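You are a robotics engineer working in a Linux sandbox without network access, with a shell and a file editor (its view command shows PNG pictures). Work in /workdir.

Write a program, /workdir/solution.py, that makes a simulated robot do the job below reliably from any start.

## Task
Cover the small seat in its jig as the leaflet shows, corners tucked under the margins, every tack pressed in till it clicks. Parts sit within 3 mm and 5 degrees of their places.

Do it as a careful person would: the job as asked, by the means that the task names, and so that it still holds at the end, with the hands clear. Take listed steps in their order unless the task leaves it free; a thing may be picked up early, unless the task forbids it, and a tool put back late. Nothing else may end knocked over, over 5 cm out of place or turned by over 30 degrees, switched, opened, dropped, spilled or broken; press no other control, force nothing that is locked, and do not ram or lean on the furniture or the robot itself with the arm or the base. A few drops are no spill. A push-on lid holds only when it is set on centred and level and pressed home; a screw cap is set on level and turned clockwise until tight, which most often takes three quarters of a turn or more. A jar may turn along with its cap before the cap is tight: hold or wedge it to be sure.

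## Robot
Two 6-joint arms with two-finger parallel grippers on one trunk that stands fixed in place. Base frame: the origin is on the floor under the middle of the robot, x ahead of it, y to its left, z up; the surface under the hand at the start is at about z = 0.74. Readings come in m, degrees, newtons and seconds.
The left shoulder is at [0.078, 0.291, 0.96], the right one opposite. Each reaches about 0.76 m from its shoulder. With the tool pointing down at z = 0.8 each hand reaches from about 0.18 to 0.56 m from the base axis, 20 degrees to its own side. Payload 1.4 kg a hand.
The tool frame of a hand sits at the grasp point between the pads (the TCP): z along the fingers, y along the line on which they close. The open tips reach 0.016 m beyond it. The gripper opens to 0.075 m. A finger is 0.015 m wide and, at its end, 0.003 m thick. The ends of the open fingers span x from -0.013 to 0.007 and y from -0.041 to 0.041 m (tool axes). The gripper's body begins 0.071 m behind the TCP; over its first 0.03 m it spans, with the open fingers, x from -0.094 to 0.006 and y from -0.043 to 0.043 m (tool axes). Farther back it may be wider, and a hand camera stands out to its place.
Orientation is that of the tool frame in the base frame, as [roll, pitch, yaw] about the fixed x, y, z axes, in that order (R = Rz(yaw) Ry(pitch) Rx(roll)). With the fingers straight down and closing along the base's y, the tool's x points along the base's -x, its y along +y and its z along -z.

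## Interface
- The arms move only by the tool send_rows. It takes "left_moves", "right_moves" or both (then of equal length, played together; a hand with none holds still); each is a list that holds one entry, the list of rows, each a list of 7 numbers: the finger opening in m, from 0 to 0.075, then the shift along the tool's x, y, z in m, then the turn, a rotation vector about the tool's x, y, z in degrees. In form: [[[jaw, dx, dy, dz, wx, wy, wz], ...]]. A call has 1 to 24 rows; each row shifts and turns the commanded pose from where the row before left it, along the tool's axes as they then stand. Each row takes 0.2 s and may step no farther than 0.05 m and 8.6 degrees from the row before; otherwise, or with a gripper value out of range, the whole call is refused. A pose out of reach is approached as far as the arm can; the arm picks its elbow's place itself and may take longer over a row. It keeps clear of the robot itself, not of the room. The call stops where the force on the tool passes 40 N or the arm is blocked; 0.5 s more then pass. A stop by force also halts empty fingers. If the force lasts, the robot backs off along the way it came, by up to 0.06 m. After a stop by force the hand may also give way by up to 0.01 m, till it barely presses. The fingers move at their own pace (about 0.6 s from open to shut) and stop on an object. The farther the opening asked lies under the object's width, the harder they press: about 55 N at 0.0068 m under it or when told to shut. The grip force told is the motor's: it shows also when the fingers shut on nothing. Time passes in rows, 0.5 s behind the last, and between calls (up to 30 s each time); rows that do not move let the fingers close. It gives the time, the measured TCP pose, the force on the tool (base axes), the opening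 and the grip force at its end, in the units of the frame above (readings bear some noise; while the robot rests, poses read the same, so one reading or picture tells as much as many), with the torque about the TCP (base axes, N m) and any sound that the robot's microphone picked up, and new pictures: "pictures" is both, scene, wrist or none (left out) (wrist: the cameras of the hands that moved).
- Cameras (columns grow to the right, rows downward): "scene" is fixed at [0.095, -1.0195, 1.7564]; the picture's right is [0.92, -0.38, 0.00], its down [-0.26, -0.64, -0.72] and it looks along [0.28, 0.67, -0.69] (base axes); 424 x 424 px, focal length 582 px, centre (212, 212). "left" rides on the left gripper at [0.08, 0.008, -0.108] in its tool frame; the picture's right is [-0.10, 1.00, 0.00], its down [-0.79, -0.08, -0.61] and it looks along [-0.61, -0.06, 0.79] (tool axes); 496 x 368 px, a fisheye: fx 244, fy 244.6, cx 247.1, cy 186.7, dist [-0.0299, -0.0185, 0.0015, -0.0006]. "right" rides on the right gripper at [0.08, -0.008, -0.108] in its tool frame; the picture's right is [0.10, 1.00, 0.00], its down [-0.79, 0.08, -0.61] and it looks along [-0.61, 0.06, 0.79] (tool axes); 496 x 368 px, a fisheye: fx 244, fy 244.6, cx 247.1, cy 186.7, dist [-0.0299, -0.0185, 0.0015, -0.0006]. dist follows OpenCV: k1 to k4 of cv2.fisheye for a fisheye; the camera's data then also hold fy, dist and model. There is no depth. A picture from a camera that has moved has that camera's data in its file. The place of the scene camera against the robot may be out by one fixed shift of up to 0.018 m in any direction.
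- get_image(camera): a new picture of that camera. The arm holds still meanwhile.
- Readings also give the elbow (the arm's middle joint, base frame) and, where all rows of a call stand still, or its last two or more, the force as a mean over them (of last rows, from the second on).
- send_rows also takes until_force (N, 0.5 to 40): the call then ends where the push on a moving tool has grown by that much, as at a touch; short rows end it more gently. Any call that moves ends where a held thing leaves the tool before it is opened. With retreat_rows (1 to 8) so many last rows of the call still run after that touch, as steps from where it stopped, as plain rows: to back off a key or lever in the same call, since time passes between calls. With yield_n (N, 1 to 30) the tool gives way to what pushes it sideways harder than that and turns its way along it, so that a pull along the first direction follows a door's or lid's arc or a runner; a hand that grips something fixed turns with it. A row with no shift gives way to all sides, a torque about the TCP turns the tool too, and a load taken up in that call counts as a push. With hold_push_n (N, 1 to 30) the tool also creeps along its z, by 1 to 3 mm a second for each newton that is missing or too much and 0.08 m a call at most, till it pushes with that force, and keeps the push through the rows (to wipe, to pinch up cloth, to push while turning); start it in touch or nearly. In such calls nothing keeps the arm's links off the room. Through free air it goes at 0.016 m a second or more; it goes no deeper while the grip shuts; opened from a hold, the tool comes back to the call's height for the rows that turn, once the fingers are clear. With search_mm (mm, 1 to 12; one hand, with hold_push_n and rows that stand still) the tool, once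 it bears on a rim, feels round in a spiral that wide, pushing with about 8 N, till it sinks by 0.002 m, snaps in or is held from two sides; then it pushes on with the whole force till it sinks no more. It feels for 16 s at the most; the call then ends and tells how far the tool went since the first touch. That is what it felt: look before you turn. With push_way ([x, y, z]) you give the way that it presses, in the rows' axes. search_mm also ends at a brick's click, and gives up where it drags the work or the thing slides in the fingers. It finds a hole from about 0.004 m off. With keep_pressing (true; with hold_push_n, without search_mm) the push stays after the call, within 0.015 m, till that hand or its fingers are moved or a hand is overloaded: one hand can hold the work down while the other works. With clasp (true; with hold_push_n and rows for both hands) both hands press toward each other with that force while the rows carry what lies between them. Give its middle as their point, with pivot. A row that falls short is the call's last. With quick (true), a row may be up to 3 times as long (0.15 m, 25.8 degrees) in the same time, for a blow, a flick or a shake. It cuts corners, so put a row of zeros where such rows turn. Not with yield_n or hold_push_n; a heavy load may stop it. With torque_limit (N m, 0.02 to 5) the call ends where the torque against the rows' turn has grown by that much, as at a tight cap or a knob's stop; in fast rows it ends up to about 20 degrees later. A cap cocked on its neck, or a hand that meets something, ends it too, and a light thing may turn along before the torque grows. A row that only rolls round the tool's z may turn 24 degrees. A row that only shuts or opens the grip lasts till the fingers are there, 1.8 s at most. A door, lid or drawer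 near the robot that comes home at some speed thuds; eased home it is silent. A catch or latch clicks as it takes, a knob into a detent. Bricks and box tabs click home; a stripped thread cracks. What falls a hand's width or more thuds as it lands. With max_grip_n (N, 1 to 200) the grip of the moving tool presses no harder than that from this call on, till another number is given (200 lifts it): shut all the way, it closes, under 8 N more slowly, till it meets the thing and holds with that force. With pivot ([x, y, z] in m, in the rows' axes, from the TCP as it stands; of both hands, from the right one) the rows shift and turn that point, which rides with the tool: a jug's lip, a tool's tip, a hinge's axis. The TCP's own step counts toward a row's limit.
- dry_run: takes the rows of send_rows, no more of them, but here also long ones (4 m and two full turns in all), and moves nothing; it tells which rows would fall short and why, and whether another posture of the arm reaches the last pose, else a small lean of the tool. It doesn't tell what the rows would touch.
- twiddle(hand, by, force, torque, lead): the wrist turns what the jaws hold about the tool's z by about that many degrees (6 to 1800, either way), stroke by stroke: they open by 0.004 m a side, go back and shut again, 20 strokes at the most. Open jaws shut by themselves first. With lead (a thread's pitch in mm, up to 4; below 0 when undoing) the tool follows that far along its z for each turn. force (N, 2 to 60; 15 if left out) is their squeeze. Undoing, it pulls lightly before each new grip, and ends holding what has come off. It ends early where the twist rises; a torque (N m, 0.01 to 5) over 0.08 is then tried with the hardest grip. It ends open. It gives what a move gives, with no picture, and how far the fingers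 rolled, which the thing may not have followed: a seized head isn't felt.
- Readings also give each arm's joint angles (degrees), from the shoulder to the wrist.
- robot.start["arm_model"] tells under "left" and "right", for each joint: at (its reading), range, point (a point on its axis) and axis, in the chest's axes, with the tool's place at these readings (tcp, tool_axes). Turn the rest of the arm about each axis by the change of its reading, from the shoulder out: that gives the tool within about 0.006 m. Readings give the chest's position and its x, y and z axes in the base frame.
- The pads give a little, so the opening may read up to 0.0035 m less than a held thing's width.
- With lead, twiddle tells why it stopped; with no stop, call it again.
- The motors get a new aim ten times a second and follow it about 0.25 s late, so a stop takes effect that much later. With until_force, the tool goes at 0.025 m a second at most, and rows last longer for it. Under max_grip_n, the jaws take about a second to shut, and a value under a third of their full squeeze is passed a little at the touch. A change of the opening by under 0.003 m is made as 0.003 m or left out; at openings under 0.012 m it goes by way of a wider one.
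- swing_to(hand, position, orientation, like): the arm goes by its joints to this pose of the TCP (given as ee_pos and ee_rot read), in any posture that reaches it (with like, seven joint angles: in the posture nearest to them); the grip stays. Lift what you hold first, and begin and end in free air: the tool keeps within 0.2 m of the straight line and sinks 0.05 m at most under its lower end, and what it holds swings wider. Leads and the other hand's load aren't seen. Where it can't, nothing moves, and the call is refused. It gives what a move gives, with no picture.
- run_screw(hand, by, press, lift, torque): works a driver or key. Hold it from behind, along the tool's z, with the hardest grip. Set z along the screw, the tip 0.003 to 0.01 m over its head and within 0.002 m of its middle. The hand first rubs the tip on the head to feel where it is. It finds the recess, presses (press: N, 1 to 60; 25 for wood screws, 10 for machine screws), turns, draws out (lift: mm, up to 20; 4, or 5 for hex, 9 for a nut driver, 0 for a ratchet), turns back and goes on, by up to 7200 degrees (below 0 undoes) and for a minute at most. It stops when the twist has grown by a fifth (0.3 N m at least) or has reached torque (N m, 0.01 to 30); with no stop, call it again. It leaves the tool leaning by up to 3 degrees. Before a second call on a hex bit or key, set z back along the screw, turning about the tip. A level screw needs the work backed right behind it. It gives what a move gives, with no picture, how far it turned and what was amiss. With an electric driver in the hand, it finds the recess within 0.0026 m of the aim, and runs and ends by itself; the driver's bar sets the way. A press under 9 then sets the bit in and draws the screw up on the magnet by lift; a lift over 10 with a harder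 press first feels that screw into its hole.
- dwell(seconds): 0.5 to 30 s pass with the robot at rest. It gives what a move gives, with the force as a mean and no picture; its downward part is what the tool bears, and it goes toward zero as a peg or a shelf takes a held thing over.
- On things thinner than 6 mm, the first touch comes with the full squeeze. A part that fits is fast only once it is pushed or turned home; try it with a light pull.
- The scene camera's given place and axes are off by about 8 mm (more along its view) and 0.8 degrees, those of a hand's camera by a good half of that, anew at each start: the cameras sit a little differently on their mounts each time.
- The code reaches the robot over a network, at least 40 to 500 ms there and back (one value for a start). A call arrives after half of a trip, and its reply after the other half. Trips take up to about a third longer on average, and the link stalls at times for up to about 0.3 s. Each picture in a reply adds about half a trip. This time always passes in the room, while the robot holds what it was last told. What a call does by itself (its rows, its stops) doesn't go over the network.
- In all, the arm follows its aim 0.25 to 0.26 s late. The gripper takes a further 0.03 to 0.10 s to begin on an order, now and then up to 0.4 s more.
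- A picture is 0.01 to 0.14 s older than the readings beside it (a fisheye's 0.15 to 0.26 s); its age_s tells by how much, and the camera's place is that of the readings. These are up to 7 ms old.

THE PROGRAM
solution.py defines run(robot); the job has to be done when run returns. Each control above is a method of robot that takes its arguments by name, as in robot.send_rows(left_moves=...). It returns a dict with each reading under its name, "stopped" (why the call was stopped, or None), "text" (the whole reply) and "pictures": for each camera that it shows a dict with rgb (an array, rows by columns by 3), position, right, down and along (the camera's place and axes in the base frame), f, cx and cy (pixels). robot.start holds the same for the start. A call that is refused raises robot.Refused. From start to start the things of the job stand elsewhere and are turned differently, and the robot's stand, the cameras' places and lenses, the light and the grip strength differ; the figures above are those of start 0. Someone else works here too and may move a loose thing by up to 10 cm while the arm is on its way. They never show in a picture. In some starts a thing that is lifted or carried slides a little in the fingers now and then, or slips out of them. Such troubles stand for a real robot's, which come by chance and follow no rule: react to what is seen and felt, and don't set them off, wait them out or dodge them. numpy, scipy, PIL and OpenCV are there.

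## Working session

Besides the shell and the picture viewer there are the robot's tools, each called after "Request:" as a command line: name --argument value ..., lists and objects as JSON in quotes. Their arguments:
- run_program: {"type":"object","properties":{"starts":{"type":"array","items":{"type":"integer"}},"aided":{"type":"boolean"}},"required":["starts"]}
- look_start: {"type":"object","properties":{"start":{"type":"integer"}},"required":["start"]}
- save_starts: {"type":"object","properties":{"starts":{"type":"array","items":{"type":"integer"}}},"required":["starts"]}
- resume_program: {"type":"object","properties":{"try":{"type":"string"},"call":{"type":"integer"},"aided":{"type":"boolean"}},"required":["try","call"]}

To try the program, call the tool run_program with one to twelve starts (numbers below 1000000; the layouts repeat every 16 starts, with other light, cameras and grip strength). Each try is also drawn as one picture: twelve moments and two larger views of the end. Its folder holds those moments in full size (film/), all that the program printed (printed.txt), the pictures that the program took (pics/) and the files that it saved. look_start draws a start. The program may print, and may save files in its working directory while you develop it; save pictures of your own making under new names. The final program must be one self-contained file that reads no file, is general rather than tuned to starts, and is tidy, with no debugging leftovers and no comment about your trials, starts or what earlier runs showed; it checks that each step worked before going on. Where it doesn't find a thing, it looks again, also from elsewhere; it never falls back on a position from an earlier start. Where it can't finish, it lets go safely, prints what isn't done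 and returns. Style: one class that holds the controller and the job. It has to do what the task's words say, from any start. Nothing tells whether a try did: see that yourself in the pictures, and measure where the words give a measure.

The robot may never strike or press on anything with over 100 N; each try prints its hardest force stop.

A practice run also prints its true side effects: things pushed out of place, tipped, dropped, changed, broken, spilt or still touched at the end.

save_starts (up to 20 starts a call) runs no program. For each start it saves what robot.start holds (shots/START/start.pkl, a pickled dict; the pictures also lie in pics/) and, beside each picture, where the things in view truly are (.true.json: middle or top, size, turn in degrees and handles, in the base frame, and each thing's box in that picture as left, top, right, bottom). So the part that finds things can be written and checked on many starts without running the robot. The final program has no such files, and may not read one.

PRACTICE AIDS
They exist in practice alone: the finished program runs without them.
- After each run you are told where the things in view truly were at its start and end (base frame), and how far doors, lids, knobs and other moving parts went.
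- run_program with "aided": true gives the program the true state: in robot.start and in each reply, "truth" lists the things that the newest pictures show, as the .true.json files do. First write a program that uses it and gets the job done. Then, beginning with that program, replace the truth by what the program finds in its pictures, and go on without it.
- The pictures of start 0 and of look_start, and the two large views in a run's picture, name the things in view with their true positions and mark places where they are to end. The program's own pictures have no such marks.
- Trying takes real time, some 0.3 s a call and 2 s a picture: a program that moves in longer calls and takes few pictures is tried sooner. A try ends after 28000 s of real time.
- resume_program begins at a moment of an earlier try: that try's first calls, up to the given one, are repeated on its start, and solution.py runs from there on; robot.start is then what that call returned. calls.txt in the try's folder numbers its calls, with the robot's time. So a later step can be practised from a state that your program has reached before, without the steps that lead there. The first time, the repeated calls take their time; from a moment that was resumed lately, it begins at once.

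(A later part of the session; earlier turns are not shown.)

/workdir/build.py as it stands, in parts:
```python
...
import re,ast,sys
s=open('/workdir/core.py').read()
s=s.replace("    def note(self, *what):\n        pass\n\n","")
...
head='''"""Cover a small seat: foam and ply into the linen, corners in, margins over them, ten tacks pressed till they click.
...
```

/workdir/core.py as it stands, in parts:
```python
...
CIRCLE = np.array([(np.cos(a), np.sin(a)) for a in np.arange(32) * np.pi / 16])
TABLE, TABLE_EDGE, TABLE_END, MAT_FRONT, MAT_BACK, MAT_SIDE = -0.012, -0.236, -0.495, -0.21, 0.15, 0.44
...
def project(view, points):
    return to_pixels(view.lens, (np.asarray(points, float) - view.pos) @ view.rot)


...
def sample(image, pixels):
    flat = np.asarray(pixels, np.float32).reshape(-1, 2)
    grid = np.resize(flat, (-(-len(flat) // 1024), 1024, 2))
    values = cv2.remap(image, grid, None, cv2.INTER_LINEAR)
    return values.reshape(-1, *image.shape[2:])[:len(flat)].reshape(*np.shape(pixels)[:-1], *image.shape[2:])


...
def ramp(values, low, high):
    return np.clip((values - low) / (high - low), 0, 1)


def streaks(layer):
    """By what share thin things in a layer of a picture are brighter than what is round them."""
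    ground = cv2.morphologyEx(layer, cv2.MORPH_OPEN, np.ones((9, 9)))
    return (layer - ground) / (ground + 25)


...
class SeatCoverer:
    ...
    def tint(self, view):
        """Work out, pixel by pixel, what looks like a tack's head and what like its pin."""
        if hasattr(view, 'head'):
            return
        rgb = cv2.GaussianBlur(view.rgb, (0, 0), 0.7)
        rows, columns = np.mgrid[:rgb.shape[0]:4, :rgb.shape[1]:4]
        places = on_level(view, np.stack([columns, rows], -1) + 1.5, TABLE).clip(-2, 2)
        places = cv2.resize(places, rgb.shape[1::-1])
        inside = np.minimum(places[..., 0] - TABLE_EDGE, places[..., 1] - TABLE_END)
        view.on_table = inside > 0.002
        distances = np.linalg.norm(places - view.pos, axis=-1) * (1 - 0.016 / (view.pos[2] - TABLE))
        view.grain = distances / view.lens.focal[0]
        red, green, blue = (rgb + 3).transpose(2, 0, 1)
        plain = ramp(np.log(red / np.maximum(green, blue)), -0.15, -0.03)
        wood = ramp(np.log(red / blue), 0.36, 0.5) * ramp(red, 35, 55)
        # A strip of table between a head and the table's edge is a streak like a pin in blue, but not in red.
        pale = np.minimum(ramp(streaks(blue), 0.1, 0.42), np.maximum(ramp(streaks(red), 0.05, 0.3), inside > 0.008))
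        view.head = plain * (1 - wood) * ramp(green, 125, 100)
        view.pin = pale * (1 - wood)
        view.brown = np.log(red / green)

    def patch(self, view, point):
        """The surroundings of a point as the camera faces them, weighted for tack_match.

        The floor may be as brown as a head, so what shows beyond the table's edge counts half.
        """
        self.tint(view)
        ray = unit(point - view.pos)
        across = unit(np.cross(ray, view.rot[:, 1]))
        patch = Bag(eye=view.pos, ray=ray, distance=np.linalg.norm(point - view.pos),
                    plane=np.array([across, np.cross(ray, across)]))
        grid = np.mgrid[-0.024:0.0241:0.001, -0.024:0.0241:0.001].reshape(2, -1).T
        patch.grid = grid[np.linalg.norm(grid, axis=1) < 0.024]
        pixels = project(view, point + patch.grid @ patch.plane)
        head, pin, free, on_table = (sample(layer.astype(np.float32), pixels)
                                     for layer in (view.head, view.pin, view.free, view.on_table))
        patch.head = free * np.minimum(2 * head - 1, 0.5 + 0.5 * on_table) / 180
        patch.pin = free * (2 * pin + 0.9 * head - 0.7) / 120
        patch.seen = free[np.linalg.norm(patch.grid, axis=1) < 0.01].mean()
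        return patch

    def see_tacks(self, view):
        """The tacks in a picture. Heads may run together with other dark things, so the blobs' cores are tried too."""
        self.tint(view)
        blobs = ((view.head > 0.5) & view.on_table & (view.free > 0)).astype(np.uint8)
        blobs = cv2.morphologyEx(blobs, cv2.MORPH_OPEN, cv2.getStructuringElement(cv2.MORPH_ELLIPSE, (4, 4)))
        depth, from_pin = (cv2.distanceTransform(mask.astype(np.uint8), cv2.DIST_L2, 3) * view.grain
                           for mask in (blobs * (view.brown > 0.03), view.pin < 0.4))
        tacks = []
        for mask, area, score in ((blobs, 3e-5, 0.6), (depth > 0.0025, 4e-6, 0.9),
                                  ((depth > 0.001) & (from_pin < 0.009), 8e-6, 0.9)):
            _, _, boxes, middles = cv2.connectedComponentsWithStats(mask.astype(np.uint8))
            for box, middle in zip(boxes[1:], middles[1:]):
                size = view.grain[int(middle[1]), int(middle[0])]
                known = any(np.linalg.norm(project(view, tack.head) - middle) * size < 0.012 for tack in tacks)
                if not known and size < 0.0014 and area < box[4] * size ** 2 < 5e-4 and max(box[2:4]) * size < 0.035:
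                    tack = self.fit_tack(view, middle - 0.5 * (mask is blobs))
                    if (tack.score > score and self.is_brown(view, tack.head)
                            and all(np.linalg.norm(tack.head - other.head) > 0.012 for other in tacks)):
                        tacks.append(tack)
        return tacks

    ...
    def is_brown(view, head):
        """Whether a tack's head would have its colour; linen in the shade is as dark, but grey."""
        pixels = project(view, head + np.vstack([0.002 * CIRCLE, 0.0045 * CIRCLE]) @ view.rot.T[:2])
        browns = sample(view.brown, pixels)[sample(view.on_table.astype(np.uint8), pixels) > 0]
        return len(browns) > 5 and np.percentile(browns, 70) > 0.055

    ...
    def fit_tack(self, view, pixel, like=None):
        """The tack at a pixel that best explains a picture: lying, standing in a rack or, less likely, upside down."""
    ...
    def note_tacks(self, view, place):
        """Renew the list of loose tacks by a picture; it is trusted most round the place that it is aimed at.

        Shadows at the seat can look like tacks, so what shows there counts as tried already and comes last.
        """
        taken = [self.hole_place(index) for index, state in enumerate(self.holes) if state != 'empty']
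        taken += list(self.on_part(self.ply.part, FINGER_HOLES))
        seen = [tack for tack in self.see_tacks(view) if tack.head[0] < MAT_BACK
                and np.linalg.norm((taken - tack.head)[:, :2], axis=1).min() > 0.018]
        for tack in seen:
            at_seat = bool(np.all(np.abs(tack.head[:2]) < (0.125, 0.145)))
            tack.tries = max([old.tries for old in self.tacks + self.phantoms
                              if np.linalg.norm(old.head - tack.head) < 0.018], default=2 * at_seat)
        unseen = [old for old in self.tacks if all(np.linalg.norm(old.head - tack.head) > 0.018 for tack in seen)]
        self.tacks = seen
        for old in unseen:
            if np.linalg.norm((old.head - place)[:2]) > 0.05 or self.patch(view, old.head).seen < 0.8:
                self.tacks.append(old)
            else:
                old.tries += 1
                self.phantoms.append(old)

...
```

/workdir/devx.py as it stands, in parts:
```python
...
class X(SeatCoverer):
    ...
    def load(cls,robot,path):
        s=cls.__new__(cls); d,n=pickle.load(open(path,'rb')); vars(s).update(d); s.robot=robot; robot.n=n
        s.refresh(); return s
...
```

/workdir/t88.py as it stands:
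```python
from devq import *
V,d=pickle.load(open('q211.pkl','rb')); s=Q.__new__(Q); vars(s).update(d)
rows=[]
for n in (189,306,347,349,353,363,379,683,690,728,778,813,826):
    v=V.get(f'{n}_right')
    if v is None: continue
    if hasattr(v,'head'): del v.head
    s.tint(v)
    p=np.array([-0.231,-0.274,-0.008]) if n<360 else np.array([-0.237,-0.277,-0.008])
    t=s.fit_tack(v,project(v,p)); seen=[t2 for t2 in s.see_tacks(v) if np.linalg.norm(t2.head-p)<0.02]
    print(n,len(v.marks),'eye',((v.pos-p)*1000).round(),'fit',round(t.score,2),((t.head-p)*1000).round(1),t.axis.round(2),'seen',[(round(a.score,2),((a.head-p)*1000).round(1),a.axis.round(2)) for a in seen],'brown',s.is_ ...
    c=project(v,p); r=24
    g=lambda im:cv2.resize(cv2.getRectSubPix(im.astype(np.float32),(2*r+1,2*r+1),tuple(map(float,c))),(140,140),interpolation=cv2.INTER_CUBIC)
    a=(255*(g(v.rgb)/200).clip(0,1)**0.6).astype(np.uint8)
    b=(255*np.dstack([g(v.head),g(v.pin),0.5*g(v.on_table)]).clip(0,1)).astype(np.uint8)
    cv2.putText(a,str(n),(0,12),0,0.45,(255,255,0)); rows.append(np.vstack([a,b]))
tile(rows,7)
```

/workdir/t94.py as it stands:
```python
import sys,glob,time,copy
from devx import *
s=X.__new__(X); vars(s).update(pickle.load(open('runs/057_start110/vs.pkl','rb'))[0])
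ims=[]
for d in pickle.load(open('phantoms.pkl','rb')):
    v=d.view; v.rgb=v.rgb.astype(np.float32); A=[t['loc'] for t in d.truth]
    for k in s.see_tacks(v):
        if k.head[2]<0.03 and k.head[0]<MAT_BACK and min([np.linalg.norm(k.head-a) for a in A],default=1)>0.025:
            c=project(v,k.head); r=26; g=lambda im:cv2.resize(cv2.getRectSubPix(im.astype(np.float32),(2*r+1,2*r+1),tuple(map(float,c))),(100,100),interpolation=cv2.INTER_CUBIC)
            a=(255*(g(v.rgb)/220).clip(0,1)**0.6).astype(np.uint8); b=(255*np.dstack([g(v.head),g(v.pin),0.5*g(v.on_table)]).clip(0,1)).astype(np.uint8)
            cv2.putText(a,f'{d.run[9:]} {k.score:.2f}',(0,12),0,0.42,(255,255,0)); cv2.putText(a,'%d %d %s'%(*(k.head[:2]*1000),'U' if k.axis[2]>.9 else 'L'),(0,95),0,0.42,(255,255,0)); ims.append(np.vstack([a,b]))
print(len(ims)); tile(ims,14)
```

View /workdir/v/a.png

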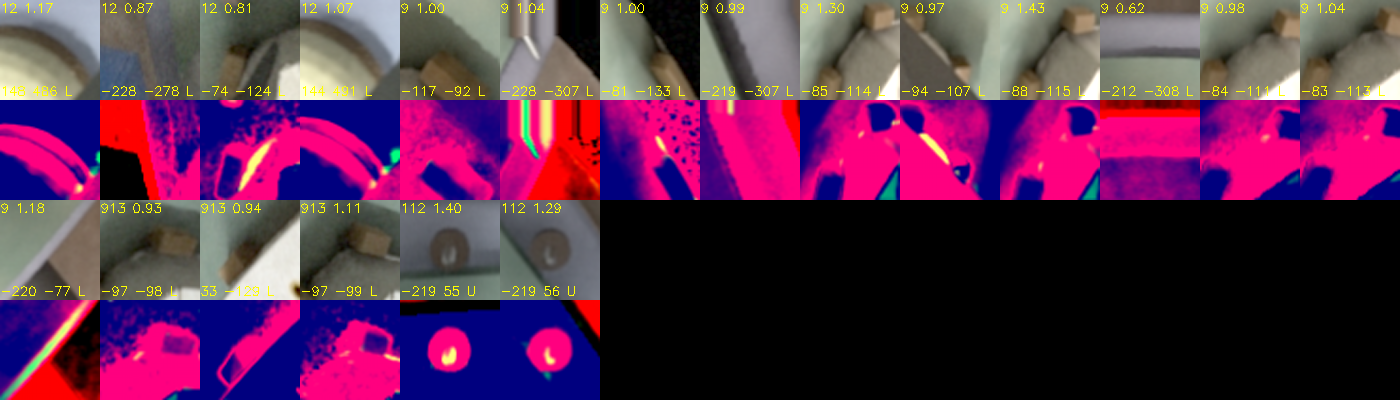

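```bash
cd /workdir && python - <<'EOF'
s=open('core.py').read()
s=s.replace("np.vstack([0.002 * CIRCLE, 0.0045 * CIRCLE]) @ view.rot.T[:2])","np.vstack([radius * CIRCLE for radius in (0.002, 0.004, 0.006)]) @ view.rot.T[:2])")
open('core.py','w').write(s)
EOF
python t91.py; python t94.py; python t73.py v8
```

```text
047_9_162 False lying off [-222. -420.   -4.] 1.0 [-0.88 -0.48  0.  ] 14.1
047_9_523 True lying off [-224. -244.   -4.] 0.95 [0.96 0.28 0.  ] 8.0
051_15_176 False lying off [-222.  157.   -4.] 1.03 [-0.93  0.36  0.  ] 5.9
211_306 False up wrongkind [-230. -274.   -1.] 0.87 [-1.  -0.1  0. ] 8.2
211_353 True up wrongkind [-230. -274.   -1.] 1.19 [ 0.53 -0.85  0.  ] 7.1
211_363 False up off [-230. -274.   -1.] 0.85 [0. 0. 1.] 5.4
211_379 False up miss [-237. -277.   -1.] 0.9 [-0.14 -0.99  0.  ] 1000
211_690 False up miss [-237. -277.   -1.] 0.8 [0. 0. 1.] 1000
211_728 False up miss [-237. -277.   -1.] 0.77 [-0.65 -0.76  0.  ] 1000
211_778 False up miss [-237. -277.   -1.] 0.75 [-0.63  0.77  0.  ] 1000
211_813 False up miss [-237. -277.   -1.] 0.82 [0. 0. 1.] 1000
211_826 False up wrongkind [-237. -277.   -1.] 0.7 [-0.77 -0.64  0.  ] 4.9
[((False, False, 'off'), 2), ((False, False, 'ok'), 20), ((False, True, 'miss'), 5), ((False, True, 'off'), 1), ((False, True, 'ok'), 6), ((False, True, 'wrongkind'), 2), ((True, False, 'off'), 1), ((True, False, 'ok'), 45), ((True, True, 'ok'), 17), ((True, True, 'wrongkind'), 1)] err 1.22 score [1.   1.17 1.27]
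21
[((False, False, 'miss'), 7), ((False, False, 'off'), 4), ((False, False, 'ok'), 188), ((False, False, 'phantom'), 7), ((False, False, 'wrongkind'), 1), ((False, True, 'ok'), 6), ((True, False, 'miss'), 4), ((True, False, 'off'), 4), ((True, False, 'ok'), 364), ((True, False, 'phantom'), 15), ((True, False, 'wrongkind'), 11), ((True, True, 'ok'), 16)]
err 1.1169083303916731
Counter({('phantom', False, '0479'): 7, ('wrongkind', False, '04711'): 4, ('phantom', False, '04712'): 4, ('miss', False, '0479'): 3, ('wrongkind', False, '04712'): 2, ('off', False, '04713'): 2, ('wrongkind', False, '0478'): 2, ('phantom', False, '051913'): 2, ('wrongkind', False, '057110'): 2, ('phantom', False, '057112'): 2, ('wrongkind', False, '04713'): 1, ('off', False, '0479'): 1, ('miss', False, '05110'): 1, ('off', False, '051913'): 1})
```

```bash
cd /workdir && cat > t95.py <<'EOF'
from devx import *
import copy
s=X.__new__(X); vars(s).update(pickle.load(open('runs/057_start110/vs.pkl','rb'))[0])
for o in pickle.load(open('edge.pkl','rb')):
    if not o.name.startswith('211'): continue
    v=copy.copy(o.view); v.rgb=v.rgb.astype(np.float32); t=s.fit_tack(v,project(v,o.loc-[0,0,0.005]))
    row=[]
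    for radii in ((0.002,0.0045),(0.002,0.004,0.006)):
        px=project(v,t.head+np.vstack([r*CIRCLE for r in radii])@v.rot.T[:2]); b=sample(v.brown,px); on=sample(v.on_table.astype(np.uint8),px)>0
        row.append((int(on.sum()),np.percentile(b[on],[30,70,90]).round(3) if on.any() else None,np.percentile(b,70).round(3)))
    print(o.name,round(t.score,2),(t.head*1000).round(1),row)
EOF
python t95.py
```

```text
211_189 1.01 [-232.1 -274.9   -8. ] [(46, array([0.034, 0.109, 0.117]), np.float32(0.101)), (66, array([0.04 , 0.116, 0.123]), np.float32(0.107))]
211_306 0.89 [-231. -274.   -4.] [(11, array([0.051, 0.066, 0.069]), np.float32(0.071)), (24, array([0.052, 0.073, 0.092]), np.float32(0.071))]
211_347 1.14 [-229.7 -273.9   -8. ] [(64, array([0.049, 0.112, 0.122]), np.float32(0.112)), (91, array([0.075, 0.112, 0.125]), np.float32(0.113))]
211_349 1.16 [-230.3 -273.4   -8. ] [(62, array([0.072, 0.143, 0.166]), np.float32(0.157)), (88, array([0.082, 0.155, 0.173]), np.float32(0.158))]
211_353 1.16 [-231.1 -273.4   -4. ] [(64, array([0.172, 0.196, 0.221]), np.float32(0.196)), (92, array([0.167, 0.196, 0.231]), np.float32(0.2))]
211_363 0.86 [-235.6 -275.8   -8. ] [(30, array([0.035, 0.064, 0.08 ]), np.float32(0.075)), (46, array([0.028, 0.055, 0.074]), np.float32(0.072))]
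211_379 0.88 [-240.3 -276.8   -4. ] [(0, None, np.float32(0.184)), (0, None, np.float32(0.185))]
211_683 0.87 [-236.9 -278.4   -8. ] [(9, array([0.15 , 0.16 , 0.165]), np.float32(0.143)), (20, array([0.152, 0.161, 0.167]), np.float32(0.148))]
211_690 0.8 [-238.1 -277.4   -8. ] [(0, None, np.float32(0.106)), (0, None, np.float32(0.111))]
211_728 0.77 [-236.2 -274.5   -4. ] [(0, None, np.float32(0.121)), (6, array([0.096, 0.122, 0.127]), np.float32(0.121))]
211_778 0.74 [-235.8 -279.6   -4. ] [(4, array([0.097, 0.104, 0.115]), np.float32(0.104)), (7, array([0.041, 0.104, 0.12 ]), np.float32(0.104))]
211_813 0.81 [-238.  -277.4   -8. ] [(0, None, np.float32(0.105)), (0, None, np.float32(0.113))]
211_826 0.82 [-238.  -277.4   -8. ] [(0, None, np.float32(0.103)), (1, array([0.126, 0.126, 0.126]), np.float32(0.108))]
```

```bash
cd /workdir && mkdir -p alt && sed 's/view.on_table = inside > 0.002/view.on_table = inside > 0/' core.py > alt/core.py && python - <<'EOF'
s=open('/workdir/core.py').read()
import os
os.makedirs('/workdir/alt2',exist_ok=True)
s=s.replace("view.on_table = inside > 0.002","view.on_table = inside > 0.002; view.inside = inside")
s=s.replace("sample(view.on_table.astype(np.uint8), pixels) > 0]","sample(view.inside.astype(np.float32), pixels) > 0]")
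open('/workdir/alt2/core.py','w').write(s)
EOF
(CORE=/workdir/alt python t91.py; CORE=/workdir/alt python t73.py v9) > a1.txt & (CORE=/workdir/alt2 python t91.py; CORE=/workdir/alt2 python t73.py v10) > a2.txt; wait; cat a1.txt; echo; cat a2.txt
```

```text
047_9_162 False lying miss [-222. -420.   -4.] 0.9 [-0.8 -0.6  0. ] 1000
051_15_176 False lying off [-222.  157.   -4.] 1.03 [-0.93  0.36  0.  ] 5.9
211_306 False up wrongkind [-230. -274.   -1.] 0.94 [-0.99 -0.13  0.  ] 8.0
211_353 True up wrongkind [-230. -274.   -1.] 1.23 [ 0.54 -0.84  0.  ] 7.1
211_363 False up off [-230. -274.   -1.] 0.94 [0. 0. 1.] 5.3
211_379 False up wrongkind [-237. -277.   -1.] 0.96 [-0.34 -0.94  0.  ] 7.6
211_728 False up wrongkind [-237. -277.   -1.] 0.83 [-0.68 -0.74  0.  ] 5.5
211_778 False up wrongkind [-237. -277.   -1.] 0.8 [-0.78  0.63  0.  ] 5.6
211_826 False up wrongkind [-237. -277.   -1.] 0.77 [-0.79 -0.61  0.  ] 5.1
[((False, False, 'miss'), 1), ((False, False, 'off'), 1), ((False, False, 'ok'), 20), ((False, True, 'off'), 1), ((False, True, 'ok'), 8), ((False, True, 'wrongkind'), 5), ((True, False, 'ok'), 46), ((True, True, 'ok'), 17), ((True, True, 'wrongkind'), 1)] err 1.27 score [1.08 1.21 1.29]
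[((False, False, 'miss'), 8), ((False, False, 'off'), 3), ((False, False, 'ok'), 188), ((False, False, 'phantom'), 27), ((False, False, 'wrongkind'), 1), ((False, True, 'ok'), 6), ((True, False, 'miss'), 4), ((True, False, 'off'), 3), ((True, False, 'ok'), 365), ((True, False, 'phantom'), 34), ((True, False, 'wrongkind'), 11), ((True, True, 'ok'), 16)]
err 1.1260128196750383
Counter({('phantom', False, '04712'): 11, ('phantom', False, '0479'): 9, ('wrongkind', False, '04711'): 4, ('phantom', False, '04713'): 4, ('miss', False, '0479'): 3, ('phantom', False, '057110'): 3, ('wrongkind', False, '04712'): 2, ('off', False, '04713'): 2, ('phantom', False, '04714'): 2, ('wrongkind', False, '0478'): 2, ('phantom', False, '051913'): 2, ('wrongkind', False, '057110'): 2, ('phantom', False, '057112'): 2, ('wrongkind', False, '04713'): 1, ('miss', False, '05110'): 1, ('phantom', False, '051904'): 1, ('off', False, '051913'): 1})

047_9_162 False lying off [-222. -420.   -4.] 1.0 [-0.88 -0.48  0.  ] 14.1
047_9_523 True lying off [-224. -244.   -4.] 0.95 [0.96 0.28 0.  ] 8.0
051_15_176 False lying off [-222.  157.   -4.] 1.03 [-0.93  0.36  0.  ] 5.9
211_306 False up wrongkind [-230. -274.   -1.] 0.87 [-1.  -0.1  0. ] 8.2
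211_353 True up wrongkind [-230. -274.   -1.] 1.19 [ 0.53 -0.85  0.  ] 7.1
211_363 False up off [-230. -274.   -1.] 0.85 [0. 0. 1.] 5.4
211_379 False up miss [-237. -277.   -1.] 0.9 [-0.14 -0.99  0.  ] 1000
211_728 False up miss [-237. -277.   -1.] 0.77 [-0.65 -0.76  0.  ] 1000
211_778 False up miss [-237. -277.   -1.] 0.75 [-0.63  0.77  0.  ] 1000
211_826 False up wrongkind [-237. -277.   -1.] 0.7 [-0.77 -0.64  0.  ] 4.9
[((False, False, 'off'), 2), ((False, False, 'ok'), 20), ((False, True, 'miss'), 3), ((False, True, 'off'), 1), ((False, True, 'ok'), 8), ((False, True, 'wrongkind'), 2), ((True, False, 'off'), 1), ((True, False, 'ok'), 45), ((True, True, 'ok'), 17), ((True, True, 'wrongkind'), 1)] err 1.22 score [1.   1.17 1.27]
[((False, False, 'miss'), 7), ((False, False, 'off'), 4), ((False, False, 'ok'), 188), ((False, False, 'phantom'), 12), ((False, False, 'wrongkind'), 1), ((False, True, 'ok'), 6), ((True, False, 'miss'), 4), ((True, False, 'off'), 4), ((True, False, 'ok'), 364), ((True, False, 'phantom'), 21), ((True, False, 'wrongkind'), 11), ((True, True, 'ok'), 16)]
err 1.1169083303916731
Counter({('phantom', False, '0479'): 9, ('wrongkind', False, '04711'): 4, ('phantom', False, '04712'): 4, ('miss', False, '0479'): 3, ('wrongkind', False, '04712'): 2, ('off', False, '04713'): 2, ('wrongkind', False, '0478'): 2, ('phantom', False, '051913'): 2, ('phantom', False, '057110'): 2, ('wrongkind', False, '057110'): 2, ('phantom', False, '057112'): 2, ('phantom', False, '04713'): 1, ('wrongkind', False, '04713'): 1, ('off', False, '0479'): 1, ('miss', False, '05110'): 1, ('phantom', False, '051904'): 1, ('off', False, '051913'): 1})
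```

```bash
cd /workdir && python - <<'EOF'
s=open('core.py').read()
def rep(a,b):
    global s
    assert s.count(a)==1,a
    s=s.replace(a,b)
rep('''        inside = np.minimum(places[..., 0] - TABLE_EDGE, places[..., 1] - TABLE_END)
        view.on_table = inside > 0.002
''','''        view.inside = np.minimum(places[..., 0] - TABLE_EDGE, places[..., 1] - TABLE_END).astype(np.float32)
''')
rep('''        pale = np.minimum(ramp(streaks(blue), 0.1, 0.42), np.maximum(ramp(streaks(red), 0.05, 0.3), inside > 0.008))
''','''        pale = np.minimum(ramp(streaks(blue), 0.1, 0.42), ramp(streaks(red), 0.05, 0.3) + (view.inside > 0.008))
''')
rep("for layer in (view.head, view.pin, view.free, view.on_table))","for layer in (view.head, view.pin, view.free, view.inside > 0.002))")
rep("((view.head > 0.5) & view.on_table & (view.free > 0))","((view.head > 0.5) & (view.inside > 0.002) & (view.free > 0))")
rep("[sample(view.on_table.astype(np.uint8), pixels) > 0]","[sample(view.inside, pixels) > 0]")
rep('''        Shadows at the seat can look like tacks, so what shows there counts as tried already and comes last.
''','''        Shadows at the seat or the table's edge can look like tacks, so what shows there counts as tried and comes last.
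''')
rep('''            at_seat = bool(np.all(np.abs(tack.head[:2]) < (0.125, 0.145)))
''','''            doubtful = bool(np.all(np.abs(tack.head[:2]) < (0.125, 0.145)) or tack.head[0] < TABLE_EDGE + 0.003)
''')
rep("default=2 * at_seat)","default=2 * doubtful)")
open('core.py','w').write(s)
EOF
sed -i 's/g(v.on_table)/g(v.inside>0.002)/' t91.py t94.py t88.py; python t91.py | tail -n 1; python t94.py; python build.py; awk 'length>120' solution.py; diff final_v4.py solution.py; cp solution.py final_v5.py
```

```text
[((False, False, 'off'), 2), ((False, False, 'ok'), 20), ((False, True, 'miss'), 3), ((False, True, 'off'), 1), ((False, True, 'ok'), 8), ((False, True, 'wrongkind'), 2), ((True, False, 'off'), 1), ((True, False, 'ok'), 45), ((True, True, 'ok'), 17), ((True, True, 'wrongkind'), 1)] err 1.22 score [1.   1.17 1.27]
32
2003 lines
267a268,273
> def streaks(layer):
>     """By what share thin things in a layer of a picture are brighter than what is round them."""
>     ground = cv2.morphologyEx(layer, cv2.MORPH_OPEN, np.ones((9, 9)))
>     return (layer - ground) / (ground + 25)
> 
> 
809a816,821
>         rows, columns = np.mgrid[:rgb.shape[0]:4, :rgb.shape[1]:4]
>         places = on_level(view, np.stack([columns, rows], -1) + 1.5, TABLE).clip(-2, 2)
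>         places = cv2.resize(places, rgb.shape[1::-1])
>         view.inside = np.minimum(places[..., 0] - TABLE_EDGE, places[..., 1] - TABLE_END).astype(np.float32)
>         distances = np.linalg.norm(places - view.pos, axis=-1) * (1 - 0.016 / (view.pos[2] - TABLE))
>         view.grain = distances / view.lens.focal[0]
813,814c825,826
<         ground = cv2.morphologyEx(blue, cv2.MORPH_OPEN, np.ones((9, 9)))
<         pale = ramp((blue - ground) / (ground + 25), 0.1, 0.42)
---
>         # A strip of table between a head and the table's edge is a streak like a pin in blue, but not in red.
>         pale = np.minimum(ramp(streaks(blue), 0.1, 0.42), ramp(streaks(red), 0.05, 0.3) + (view.inside > 0.008))
818,823d829
<         rows, columns = np.mgrid[:rgb.shape[0]:4, :rgb.shape[1]:4]
<         places = on_level(view, np.stack([columns, rows], -1) + 1.5, TABLE).clip(-2, 2)
<         places = cv2.resize(places, rgb.shape[1::-1])
<         view.on_table = np.minimum(places[..., 0] - TABLE_EDGE, places[..., 1] - TABLE_END) > 0.002
<         distances = np.linalg.norm(places - view.pos, axis=-1) * (1 - 0.016 / (view.pos[2] - TABLE))
<         view.grain = distances / view.lens.focal[0]
826c832,835
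<         """The surroundings of a point as the camera faces them, weighted for tack_match."""
---
>         """The surroundings of a point as the camera faces them, weighted for tack_match.
> 
>         The floor may be as brown as a head, so what shows beyond the table's edge counts half.
>         """
836,837c845,846
<                                      for layer in (view.head, view.pin, view.free, view.on_table))
<         patch.head = free * np.minimum(2 * head - 1, on_table) / 180
---
>                                      for layer in (view.head, view.pin, view.free, view.inside > 0.002))
>         patch.head = free * np.minimum(2 * head - 1, 0.5 + 0.5 * on_table) / 180
845c854
<         blobs = ((view.head > 0.5) & view.on_table & (view.free > 0)).astype(np.uint8)
---
>         blobs = ((view.head > 0.5) & (view.inside > 0.002) & (view.free > 0)).astype(np.uint8)
866,867c875,877
<         points = head + np.vstack([0.002 * CIRCLE, 0.0045 * CIRCLE]) @ view.rot.T[:2]
<         return np.percentile(sample(view.brown, project(view, points)), 70) > 0.055
---
>         pixels = project(view, head + np.vstack([radius * CIRCLE for radius in (0.002, 0.004, 0.006)]) @ view.rot.T[:2])
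>         browns = sample(view.brown, pixels)[sample(view.inside, pixels) > 0]
>         return len(browns) > 5 and np.percentile(browns, 70) > 0.055
1622c1632
<         Shadows at the seat can look like tacks, so what shows there counts as tried already and comes last.
---
>         Shadows at the seat or the table's edge can look like tacks, so what shows there counts as tried and comes last.
1629c1639
<             at_seat = bool(np.all(np.abs(tack.head[:2]) < (0.125, 0.145)))
---
>             doubtful = bool(np.all(np.abs(tack.head[:2]) < (0.125, 0.145)) or tack.head[0] < TABLE_EDGE + 0.003)
1631c1641
<                               if np.linalg.norm(old.head - tack.head) < 0.018], default=2 * at_seat)
---
>                               if np.linalg.norm(old.head - tack.head) < 0.018], default=2 * doubtful)
```

Request:
run_program --starts '[227,243,259,228,234,224,233,238,235,236,231,239]'

```text
start 227: the program ran to its end; ended at 1877 s after 755 calls; force stops 2, the hardest at 40 N; side effects: none; picture: runs/064_start227/film.png
truly, at the start (base frame, m): firm foam slab middle [0.535, 0.175, 0.775], turned -90.0 degrees; drilled seat ply middle [0.535, -0.435, 0.765], turned -90.0 degrees; press tack middle [0.33, -0.166, 0.76], turned 52.0 degrees; press tack middle [0.374, -0.131, 0.76], turned -82.0 degrees; press tack middle [0.285, 0.162, 0.748], turned -13.0 degrees; press tack middle [0.285, 0.109, 0.748], turned -24.0 degrees; press tack middle [0.355, 0.33, 0.751], turned 99.0 degrees; press tack middle [0.367, -0.309, 0.76], turned -89.0 degrees; press tack middle [0.279, -0.404, 0.751], turned -179.0 degrees; press tack middle [0.366, -0.599, 0.748], turned -126.0 degrees; press tack middle [0.382, -0.561, 0.76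], turned -53.0 degrees; press tack middle [0.324, -0.459, 0.76], turned -16.0 degrees; front right linen corner middle [0.418, -0.247, 0.811], turned to -35.1 degrees (shut -60.0, open 93.0); front linen margin middle [0.403, -0.13, 0.812], turned to -35.1 degrees (shut -60.0, open 93.0); front left linen corner middle [0.418, -0.013, 0.811], turned to -35.1 degrees (shut -60.0, open 93.0); right linen margin middle [0.51, -0.261, 0.812], turned to -35.1 degrees (shut -60.0, open 93.0)
truly, at the end (base frame, m): firm foam slab middle [0.512, -0.13, 0.771], turned -90.0 degrees; drilled seat ply middle [0.512, -0.13, 0.79], turned -90.0 degrees; press tack middle [0.588, -0.19, 0.798], turned -177.0 degrees; press tack middle [0.542, -0.231, 0.798], turned 159.0 degrees; press tack middle [0.542, -0.029, 0.798], turned 136.0 degrees; press tack middle [0.482, -0.029, 0.798], turned 78.0 degrees; press tack middle [0.482, -0.231, 0.798], turned -171.0 degrees; press tack middle [0.588, -0.13, 0.798], turned -81.0 degrees; press tack middle [0.436, -0.13, 0.798], turned -151.0 degrees; press tack middle [0.588, -0.07, 0.798], turned 177.0 degrees; press tack middle [0.436, -0.19, 0.798], turned 162.0 degrees; yellow air stapler magazine slide middle [0.365, 0.768, 0.762], slid to 0.0 (shut 0.0, open 0.11); yellow air stapler hose coupler middle [0.256, 0.832, 0.762], turned -82.0 degrees; front right linen corner middle [0.439, -0.227, 0.796], turned to 90.7 degrees (shut -60.0, open 93.0); yellow air stapler trigger middle [0.414, 0.814, 0.762], turned to -0.0 degrees (shut 0.0, open 14.0); right linen margin middle [0.511, -0.234, 0.798], turned to 91.2 degrees (shut -60.0, open 93.0)
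truly, parts that move: front right linen corner turns from -60 (shut) to 93 (open) degrees: -35.1 at the start, -35.5 to 91 on the way, 90.7 at the end; front linen margin turns from -60 (shut) to 93 (open) degrees: -35.1 at the start, -44.2 to 91.4 on the way, 91.2 at the end; front left linen corner turns from -60 (shut) to 93 (open) degrees: -35.1 at the start, -35.6 to 91 on the way, 90.7 at the end; right linen margin turns from -60 (shut) to 93 (open) degrees: -35.1 at the start, -35.9 to 91.5 on the way, 91.2 at the end; back right linen corner turns from -60 (shut) to 93 (open) degrees: -35.1 at the start, -35.5 to 93 on the way, 90.7 at the end; yellow air stapler magazine slide slides from 0 (shut) to 110 (open) mm: 0 at the start, 0 to 0 on the way, 0 at the end; left linen margin turns from -60 (shut) to 93 (open) degrees: -35.1 at the start, -35.4 to 91.6 on the way, 91.2 at the end; yellow air stapler trigger turns from 0 (shut) to 14 (open) degrees: -0 at the start, -0 to -0 on the way, -0 at the end
the fingers don't get hold of a tack; going on
a tack isn't where it was; going on
a tack isn't where it was; going on
Not done: only 9 of the 10 tacks have clicked.

start 243: the program ran to its end; ended at 2061 s after 817 calls; force stops 2, the hardest at 40 N; side effects: none; picture: runs/064_start243/film.png
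truly, at the start (base frame, m): firm foam slab middle [0.535, 0.175, 0.775], turned -90.0 degrees; drilled seat ply middle [0.535, -0.435, 0.765], turned -90.0 degrees; press tack middle [0.33, -0.166, 0.76], turned 52.0 degrees; press tack middle [0.374, -0.131, 0.76], turned -82.0 degrees; press tack middle [0.285, 0.162, 0.748], turned -13.0 degrees; press tack middle [0.285, 0.109, 0.748], turned -24.0 degrees; press tack middle [0.355, 0.33, 0.751], turned 99.0 degrees; press tack middle [0.367, -0.309, 0.76], turned -89.0 degrees; press tack middle [0.279, -0.404, 0.751], turned -179.0 degrees; press tack middle [0.366, -0.599, 0.748], turned -126.0 degrees; press tack middle [0.382, -0.561, 0.76], turned -53.0 degrees; press tack middle [0.324, -0.459, 0.76], turned -16.0 degrees; front linen margin middle [0.403, -0.13, 0.812], turned to -35.1 degrees (shut -60.0, open 93.0); front left linen corner middle [0.418, -0.013, 0.811], turned to -35.1 degrees (shut -60.0, open 93.0); front right linen corner middle [0.418, -0.247, 0.811], turned to -35.1 degrees (shut -60.0, open 93.0); left linen margin middle [0.51, 0.001, 0.812], turned to -35.1 degrees (shut -60.0, open 93.0)
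truly, at the end (base frame, m): firm foam slab middle [0.509, -0.13, 0.771], turned -89.0 degrees; drilled seat ply middle [0.509, -0.13, 0.79], turned -89.0 degrees; press tack middle [0.433, -0.131, 0.798], turned -65.0 degrees; press tack middle [0.54, -0.231, 0.797], turned 108.0 degrees; press tack middle [0.538, -0.029, 0.798], turned 100.0 degrees; press tack middle [0.478, -0.029, 0.798], turned -29.0 degrees; press tack middle [0.433, -0.071, 0.798], turned 118.0 degrees; press tack middle [0.586, -0.189, 0.798], turned 162.0 degrees; press tack middle [0.48, -0.231, 0.798], turned -69.0 degrees; press tack middle [0.585, -0.069, 0.798], turned -156.0 degrees; press tack middle [0.434, -0.191, 0.798], turned 165.0 degrees; press tack middle [0.585, -0.129, 0.798], turned 172.0 degrees; front right linen corner middle [0.438, -0.228, 0.796], turned to 90.7 degrees (shut -60.0, open 93.0); right linen margin middle [0.51, -0.235, 0.798], turned to 91.2 degrees (shut -60.0, open 93.0); yellow air stapler middle [0.383, 0.831, 0.762], turned -82.0 degrees
truly, parts that move: front linen margin turns from -60 (shut) to 93 (open) degrees: -35.1 at the start, -60 to 91.9 on the way, 91.2 at the end; front left linen corner turns from -60 (shut) to 93 (open) degrees: -35.1 at the start, -36.1 to 91.7 on the way, 91.7 at the end; front right linen corner turns from -60 (shut) to 93 (open) degrees: -35.1 at the start, -35.6 to 92.4 on the way, 90.7 at the end; left linen margin turns from -60 (shut) to 93 (open) degrees: -35.1 at the start, -46.2 to 92.2 on the way, 91.1 at the end; right linen margin turns from -60 (shut) to 93 (open) degrees: -35.1 at the start, -36.3 to 91.5 on the way, 91.2 at the end; back right linen corner turns from -60 (shut) to 93 (open)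 degrees: -35.1 at the start, -42.4 to 92.4 on the way, 90.7 at the end; yellow air stapler magazine slide slides from 0 (shut) to 110 (open) mm: 0 at the start, 0 to 0 on the way, 0 at the end; yellow air stapler trigger turns from 0 (shut) to 14 (open) degrees: -0 at the start, -0 to -0 on the way, -0 at the end
a tack doesn't come to lie right; going on
the fingers don't get hold of a tack; going on
The seat is covered, and all ten tacks have clicked.

start 259: the program ran to its end; ended at 2005 s after 798 calls; force stops 0; side effects: sp tack on the floor; picture: runs/064_start259/film.png
truly, at the start (base frame, m): firm foam slab middle [0.535, 0.175, 0.775], turned -90.0 degrees; drilled seat ply middle [0.535, -0.435, 0.765], turned -90.0 degrees; press tack middle [0.33, -0.166, 0.76], turned 52.0 degrees; press tack middle [0.374, -0.131, 0.76], turned -82.0 degrees; press tack middle [0.285, 0.162, 0.748], turned -13.0 degrees; press tack middle [0.285, 0.109, 0.748], turned -24.0 degrees; press tack middle [0.355, 0.33, 0.751], turned 99.0 degrees; press tack middle [0.367, -0.309, 0.76], turned -89.0 degrees; press tack middle [0.279, -0.404, 0.751], turned -179.0 degrees; press tack middle [0.366, -0.599, 0.748], turned -126.0 degrees; press tack middle [0.382, -0.561, 0.76], turned -53.0 degrees; press tack middle [0.324, -0.459, 0.76], turned -16.0 degrees; front right linen corner middle [0.418, -0.247, 0.811], turned to -35.1 degrees (shut -60.0, open 93.0); front linen margin middle [0.403, -0.13, 0.812], turned to -35.1 degrees (shut -60.0, open 93.0); right linen margin middle [0.51, -0.261, 0.812], turned to -35.1 degrees (shut -60.0, open 93.0); front left linen corner middle [0.418, -0.013, 0.811], turned to -35.1 degrees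 (shut -60.0, open 93.0)
truly, at the end (base frame, m): firm foam slab middle [0.512, -0.128, 0.771], turned -90.0 degrees; drilled seat ply middle [0.511, -0.13, 0.79], turned -90.0 degrees; press tack middle [0.587, -0.19, 0.798], turned -161.0 degrees; press tack middle [0.542, -0.231, 0.798], turned 163.0 degrees; press tack middle [0.541, -0.029, 0.798], turned 132.0 degrees; press tack middle [0.481, -0.029, 0.798], turned 69.0 degrees; press tack middle [0.482, -0.231, 0.798], turned 163.0 degrees; press tack middle [0.587, -0.13, 0.798], turned -61.0 degrees; press tack middle [0.587, -0.07, 0.798], turned -161.0 degrees; press tack middle [0.435, -0.19, 0.798], turned 165.0 degrees; yellow air stapler magazine slide middle [0.365, 0.768, 0.762], slid to 0.0 (shut 0.0, open 0.11); yellow air stapler hose coupler middle [0.256, 0.832, 0.762], turned -82.0 degrees; yellow air stapler trigger middle [0.414, 0.814, 0.762], turned to -0.0 degrees (shut 0.0, open 14.0); front right linen corner middle [0.439, -0.227, 0.796], turned to 90.7 degrees (shut -60.0, open 93.0); right linen margin middle [0.511, -0.233, 0.798], turned to 91.2 degrees (shut -60.0, open 93.0); yellow air stapler middle [0.383, 0.831, 0.762], turned -82.0 degrees
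truly, parts that move: front right linen corner turns from -60 (shut) to 93 (open) degrees: -35.1 at the start, -35.5 to 91.7 on the way, 90.7 at the end; front linen margin turns from -60 (shut) to 93 (open) degrees: -35.1 at the start, -60 to 92.2 on the way, 91.2 at the end; right linen margin turns from -60 (shut) to 93 (open) degrees: -35.1 at the start, -35.5 to 92.2 on the way, 91.2 at the end; front left linen corner turns from -60 (shut) to 93 (open) degrees: -35.1 at the start, -35.3 to 90.8 on the way, 90.7 at the end; back right linen corner turns from -60 (shut) to 93 (open) degrees: -35.1 at the start, -39.3 to 93 on the way, 90.7 at the end; yellow air stapler magazine slide slides from 0 (shut) to 110 (open) mm: 0 at the start, 0 to 0 on the way, 0 at the end; yellow air stapler trigger turns from 0 (shut) to 14 (open) degrees: -0 at the start, -0 to -0 on the way, -0 at the end; left linen margin turns from -60 (shut) to 93 (open) degrees: -35.1 at the start, -35.4 to 91.3 on the way, 91.2 at the end
the fingers don't get hold of the foam; looking again
stopped in row 21 (right hand): the held thing left the tool; going on
a tack isn't where it was; going on
the fingers don't get hold of a tack; going on
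stopped in row 11 (right hand): the held thing left the tool; going on
a tack isn't where it was; going on
a tack isn't where it was; going on
a tack isn't where it was; going on
a tack isn't where it was; going on
a tack isn't where it was; going on
a tack isn't where it was; going on
Not done: only 9 of the 10 tacks have clicked.

start 228: the program ran to its end; ended at 1832 s after 673 calls; force stops 1, the hardest at 40 N; side effects: none; picture: runs/064_start228/film.png
truly, at the start (base frame, m): firm foam slab middle [0.535, 0.125, 0.775], turned -90.0 degrees; drilled seat ply middle [0.535, -0.485, 0.765], turned -90.0 degrees; press tack middle [0.32, -0.176, 0.76], turned -106.0 degrees; press tack middle [0.399, 0.132, 0.76], turned -9.0 degrees; press tack middle [0.289, 0.084, 0.75], turned -172.0 degrees; press tack middle [0.408, 0.06, 0.76], turned 91.0 degrees; press tack middle [0.325, 0.142, 0.76], turned 0.0 degrees; press tack middle [0.306, -0.581, 0.76], turned -5.0 degrees; press tack middle [0.398, -0.58, 0.76], turned 86.0 degrees; press tack middle [0.288, -0.302, 0.748], turned -103.0 degrees; press tack middle [0.285, -0.495, 0.751], turned 137.0 degrees; press tack middle [0.369, -0.322, 0.76], turned -56.0 degrees; front right linen corner middle [0.418, -0.297, 0.811], turned to -35.1 degrees (shut -60.0, open 93.0); front left linen corner middle [0.418, -0.063, 0.811], turned to -35.1 degrees (shut -60.0, open 93.0); right linen margin middle [0.51, -0.311, 0.812], turned to -35.1 degrees (shut -60.0, open 93.0); left linen margin middle [0.51, -0.049, 0.812], turned to -35.1 degrees (shut -60.0, open 93.0)
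truly, at the end (base frame, m): firm foam slab middle [0.51, -0.181, 0.771], turned -90.0 degrees; drilled seat ply middle [0.51, -0.181, 0.79], turned -90.0 degrees; press tack middle [0.54, -0.282, 0.798], turned 154.0 degrees; press tack middle [0.434, -0.122, 0.798], turned 105.0 degrees; press tack middle [0.479, -0.081, 0.798], turned 146.0 degrees; press tack middle [0.539, -0.08, 0.798], turned 78.0 degrees; press tack middle [0.434, -0.182, 0.798], turned 101.0 degrees; press tack middle [0.586, -0.121, 0.798], turned 152.0 degrees; press tack middle [0.434, -0.242, 0.798], turned -125.0 degrees; press tack middle [0.586, -0.241, 0.798], turned -129.0 degrees; press tack middle [0.586, -0.181, 0.798], turned -175.0 degrees; press tack middle [0.48, -0.283, 0.798], turned 156.0 degrees; yellow air stapler magazine slide middle [0.365, 0.718, 0.762], slid to 0.0 (shut 0.0, open 0.11); yellow air stapler hose coupler middle [0.256, 0.782, 0.762], turned -82.0 degrees; front right linen corner middle [0.439, -0.278, 0.796], turned to 90.7 degrees (shut -60.0, open 93.0); yellow air stapler middle [0.383, 0.781, 0.762], turned -82.0 degrees
truly, parts that move: front right linen corner turns from -60 (shut) to 93 (open) degrees: -35.1 at the start, -35.6 to 92.1 on the way, 90.7 at the end; front left linen corner turns from -60 (shut) to 93 (open) degrees: -35.1 at the start, -35.6 to 90.8 on the way, 90.7 at the end; right linen margin turns from -60 (shut) to 93 (open) degrees: -35.1 at the start, -35.5 to 91.4 on the way, 91.2 at the end; left linen margin turns from -60 (shut) to 93 (open) degrees: -35.1 at the start, -36.4 to 91.4 on the way, 91.2 at the end; yellow air stapler magazine slide slides from 0 (shut) to 110 (open) mm: 0 at the start, 0 to 0 on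 the way, 0 at the end; front linen margin turns from -60 (shut) to 93 (open) degrees: -35.1 at the start, -38.4 to 91.9 on the way, 91.2 at the end; yellow air stapler trigger turns from 0 (shut) to 14 (open) degrees: -0 at the start, -0 to -0 on the way, -0 at the end; back right linen corner turns from -60 (shut) to 93 (open) degrees: -35.1 at the start, -36.1 to 92 on the way, 90.7 at the end
a tack isn't where it was; going on
The seat is covered, and all ten tacks have clicked.

start 234: the program ran to its end; ended at 1650 s after 646 calls; force stops 2, the hardest at 40 N; side effects: none; picture: runs/064_start234/film.png
truly, at the start (base frame, m): firm foam slab middle [0.485, 0.225, 0.775], turned -90.0 degrees; drilled seat ply middle [0.485, -0.385, 0.765], turned -90.0 degrees; press tack middle [0.299, 0.399, 0.748], turned -63.0 degrees; press tack middle [0.27, 0.195, 0.76], turned 80.0 degrees; press tack middle [0.336, 0.388, 0.748], turned -55.0 degrees; press tack middle [0.358, 0.242, 0.76], turned -4.0 degrees; press tack middle [0.229, 0.182, 0.748], turned 47.0 degrees; press tack middle [0.275, -0.521, 0.76], turned 2.0 degrees; press tack middle [0.234, -0.216, 0.751], turned 177.0 degrees; press tack middle [0.362, -0.507, 0.76], turned -55.0 degrees; press tack middle [0.257, -0.446, 0.76], turned -65.0 degrees; press tack middle [0.232, -0.332, 0.748], turned 62.0 degrees; front linen margin middle [0.353, -0.08, 0.812], turned to -35.1 degrees (shut -60.0, open 93.0); front right linen corner middle [0.368, -0.197, 0.811], turned to -35.1 degrees (shut -60.0, open 93.0); front left linen corner middle [0.368, 0.037, 0.811], turned to -35.1 degrees (shut -60.0, open 93.0); right linen margin middle [0.46, -0.211, 0.812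], turned to -35.1 degrees (shut -60.0, open 93.0)
truly, at the end (base frame, m): firm foam slab middle [0.459, -0.08, 0.771], turned -90.0 degrees; drilled seat ply middle [0.461, -0.08, 0.79], turned -89.0 degrees; press tack middle [0.384, -0.021, 0.798], turned 109.0 degrees; press tack middle [0.536, -0.02, 0.798], turned 135.0 degrees; press tack middle [0.537, -0.08, 0.798], turned 166.0 degrees; press tack middle [0.429, 0.02, 0.798], turned 134.0 degrees; press tack middle [0.489, 0.021, 0.798], turned 128.0 degrees; press tack middle [0.385, -0.081, 0.798], turned -139.0 degrees; press tack middle [0.492, -0.181, 0.798], turned -83.0 degrees; press tack middle [0.385, -0.141, 0.798], turned -145.0 degrees; press tack middle [0.432, -0.182, 0.798], turned -154.0 degrees; press tack middle [0.537, -0.14, 0.798], turned -173.0 degrees; yellow air stapler magazine slide middle [0.315, 0.818, 0.762], slid to 0.0 (shut 0.0, open 0.11); front right linen corner middle [0.389, -0.178, 0.796], turned to 90.7 degrees (shut -60.0, open 93.0); yellow air stapler hose coupler middle [0.206, 0.882, 0.762], turned -82.0 degrees
truly, parts that move: front linen margin turns from -60 (shut) to 93 (open) degrees: -35.1 at the start, -36.8 to 91.4 on the way, 91.2 at the end; front right linen corner turns from -60 (shut) to 93 (open) degrees: -35.1 at the start, -35.4 to 92.4 on the way, 90.7 at the end; front left linen corner turns from -60 (shut) to 93 (open) degrees: -35.1 at the start, -35.3 to 91 on the way, 90.7 at the end; right linen margin turns from -60 (shut) to 93 (open) degrees: -35.1 at the start, -35.4 to 91.5 on the way, 91.2 at the end; left linen margin turns from -60 (shut) to 93 (open) degrees: -35.1 at the start, -35.4 to 91.5 on the way, 91.2 at the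 end; back left linen corner turns from -60 (shut) to 93 (open) degrees: -35.1 at the start, -35.3 to 92.7 on the way, 90.7 at the end; yellow air stapler magazine slide slides from 0 (shut) to 110 (open) mm: 0 at the start, 0 to 0 on the way, 0 at the end; yellow air stapler trigger turns from 0 (shut) to 14 (open) degrees: -0 at the start, -0 to -0 on the way, -0 at the end
The seat is covered, and all ten tacks have clicked.

start 224: the program ran to its end; ended at 2042 s after 717 calls; force stops 2, the hardest at 40 N; side effects: none; picture: runs/064_start224/film.png
truly, at the start (base frame, m): firm foam slab middle [0.535, 0.225, 0.775], turned -90.0 degrees; drilled seat ply middle [0.535, -0.385, 0.765], turned -90.0 degrees; press tack middle [0.369, 0.065, 0.76], turned 102.0 degrees; press tack middle [0.4, 0.233, 0.76], turned 176.0 degrees; press tack middle [0.331, 0.334, 0.76], turned -90.0 degrees; press tack middle [0.453, 0.385, 0.748], turned 67.0 degrees; press tack middle [0.41, 0.267, 0.76], turned 49.0 degrees; press tack middle [0.34, -0.099, 0.76], turned -162.0 degrees; press tack middle [0.287, -0.024, 0.751], turned 170.0 degrees; press tack middle [0.334, -0.478, 0.76], turned 177.0 degrees; press tack middle [0.323, -0.291, 0.76], turned -22.0 degrees; press tack middle [0.315, -0.232, 0.76], turned -87.0 degrees; front linen margin middle [0.403, -0.08, 0.812], turned to -35.1 degrees (shut -60.0, open 93.0); front left linen corner middle [0.418, 0.037, 0.811], turned to -35.1 degrees (shut -60.0, open 93.0); front right linen corner middle [0.418, -0.197, 0.811], turned to -35.1 degrees (shut -60.0, open 93.0); left linen margin middle [0.51, 0.051, 0.812], turned to -35.1 degrees (shut -60.0, open 93.0)
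truly, at the end (base frame, m): firm foam slab middle [0.512, -0.08, 0.771], turned -90.0 degrees; drilled seat ply middle [0.51, -0.081, 0.79], turned -90.0 degrees; press tack middle [0.54, 0.02, 0.798], turned -171.0 degrees; press tack middle [0.586, -0.021, 0.798], turned 176.0 degrees; press tack middle [0.434, -0.021, 0.798], turned 113.0 degrees; press tack middle [0.434, -0.081, 0.798], turned 125.0 degrees; press tack middle [0.48, 0.02, 0.798], turned 173.0 degrees; press tack middle [0.54, -0.182, 0.798], turned 129.0 degrees; press tack middle [0.434, -0.141, 0.798], turned -91.0 degrees; press tack middle [0.586, -0.081, 0.798], turned -113.0 degrees; press tack middle [0.48, -0.182, 0.798], turned 172.0 degrees; press tack middle [0.586, -0.141, 0.798], turned 168.0 degrees; yellow air stapler magazine slide middle [0.365, 0.818, 0.762], slid to 0.0 (shut 0.0, open 0.11); yellow air stapler hose coupler middle [0.256, 0.882, 0.762], turned -82.0 degrees; front right linen corner middle [0.439, -0.178, 0.796], turned to 90.7 degrees (shut -60.0, open 93.0)
truly, parts that move: front linen margin turns from -60 (shut) to 93 (open) degrees: -35.1 at the start, -40.7 to 92.2 on the way, 91.2 at the end; front left linen corner turns from -60 (shut) to 93 (open) degrees: -35.1 at the start, -35.8 to 90.8 on the way, 90.7 at the end; front right linen corner turns from -60 (shut) to 93 (open) degrees: -35.1 at the start, -36 to 92.7 on the way, 90.7 at the end; left linen margin turns from -60 (shut) to 93 (open) degrees: -35.1 at the start, -35.6 to 91.6 on the way, 91.2 at the end; back left linen corner turns from -60 (shut) to 93 (open) degrees: -35.1 at the start, -35.9 to 91.5 on the way, 90.7 at the end; yellow air stapler magazine slide slides from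 0 (shut) to 110 (open) mm: 0 at the start, 0 to 0 on the way, 0 at the end; yellow air stapler trigger turns from 0 (shut) to 14 (open) degrees: -0 at the start, -0 to -0 on the way, -0 at the end; right linen margin turns from -60 (shut) to 93 (open) degrees: -35.1 at the start, -35.9 to 91.4 on the way, 91.2 at the end
a tack doesn't go into its eyelet; going on
The seat is covered, and all ten tacks have clicked.

start 233: the program ran to its end; ended at 2127 s after 775 calls; force stops 7, the hardest at 40 N; side effects: none; picture: runs/064_start233/film.png
truly, at the start (base frame, m): firm foam slab middle [0.535, 0.275, 0.775], turned -90.0 degrees; drilled seat ply middle [0.535, -0.335, 0.765], turned -90.0 degrees; press tack middle [0.389, 0.266, 0.76], turned 4.0 degrees; press tack middle [0.41, 0.369, 0.76], turned -98.0 degrees; press tack middle [0.288, 0.15, 0.748], turned -106.0 degrees; press tack middle [0.319, 0.368, 0.76], turned -61.0 degrees; press tack middle [0.326, 0.296, 0.76], turned -40.0 degrees; press tack middle [0.362, -0.172, 0.76], turned 14.0 degrees; press tack middle [0.311, -0.074, 0.76], turned -44.0 degrees; press tack middle [0.296, -0.282, 0.76], turned 87.0 degrees; press tack middle [0.301, -0.323, 0.76], turned 53.0 degrees; press tack middle [0.287, -0.45, 0.748], turned -99.0 degrees; front left linen corner middle [0.418, 0.087, 0.811], turned to -35.1 degrees (shut -60.0, open 93.0); left linen margin middle [0.51, 0.101, 0.812], turned to -35.1 degrees (shut -60.0, open 93.0); front right linen corner middle [0.418, -0.147, 0.811], turned to -35.1 degrees (shut -60.0, open 93.0); right linen margin middle [0.51, -0.161, 0.812], turned to -35.1 degrees (shut -60.0, open 93.0)
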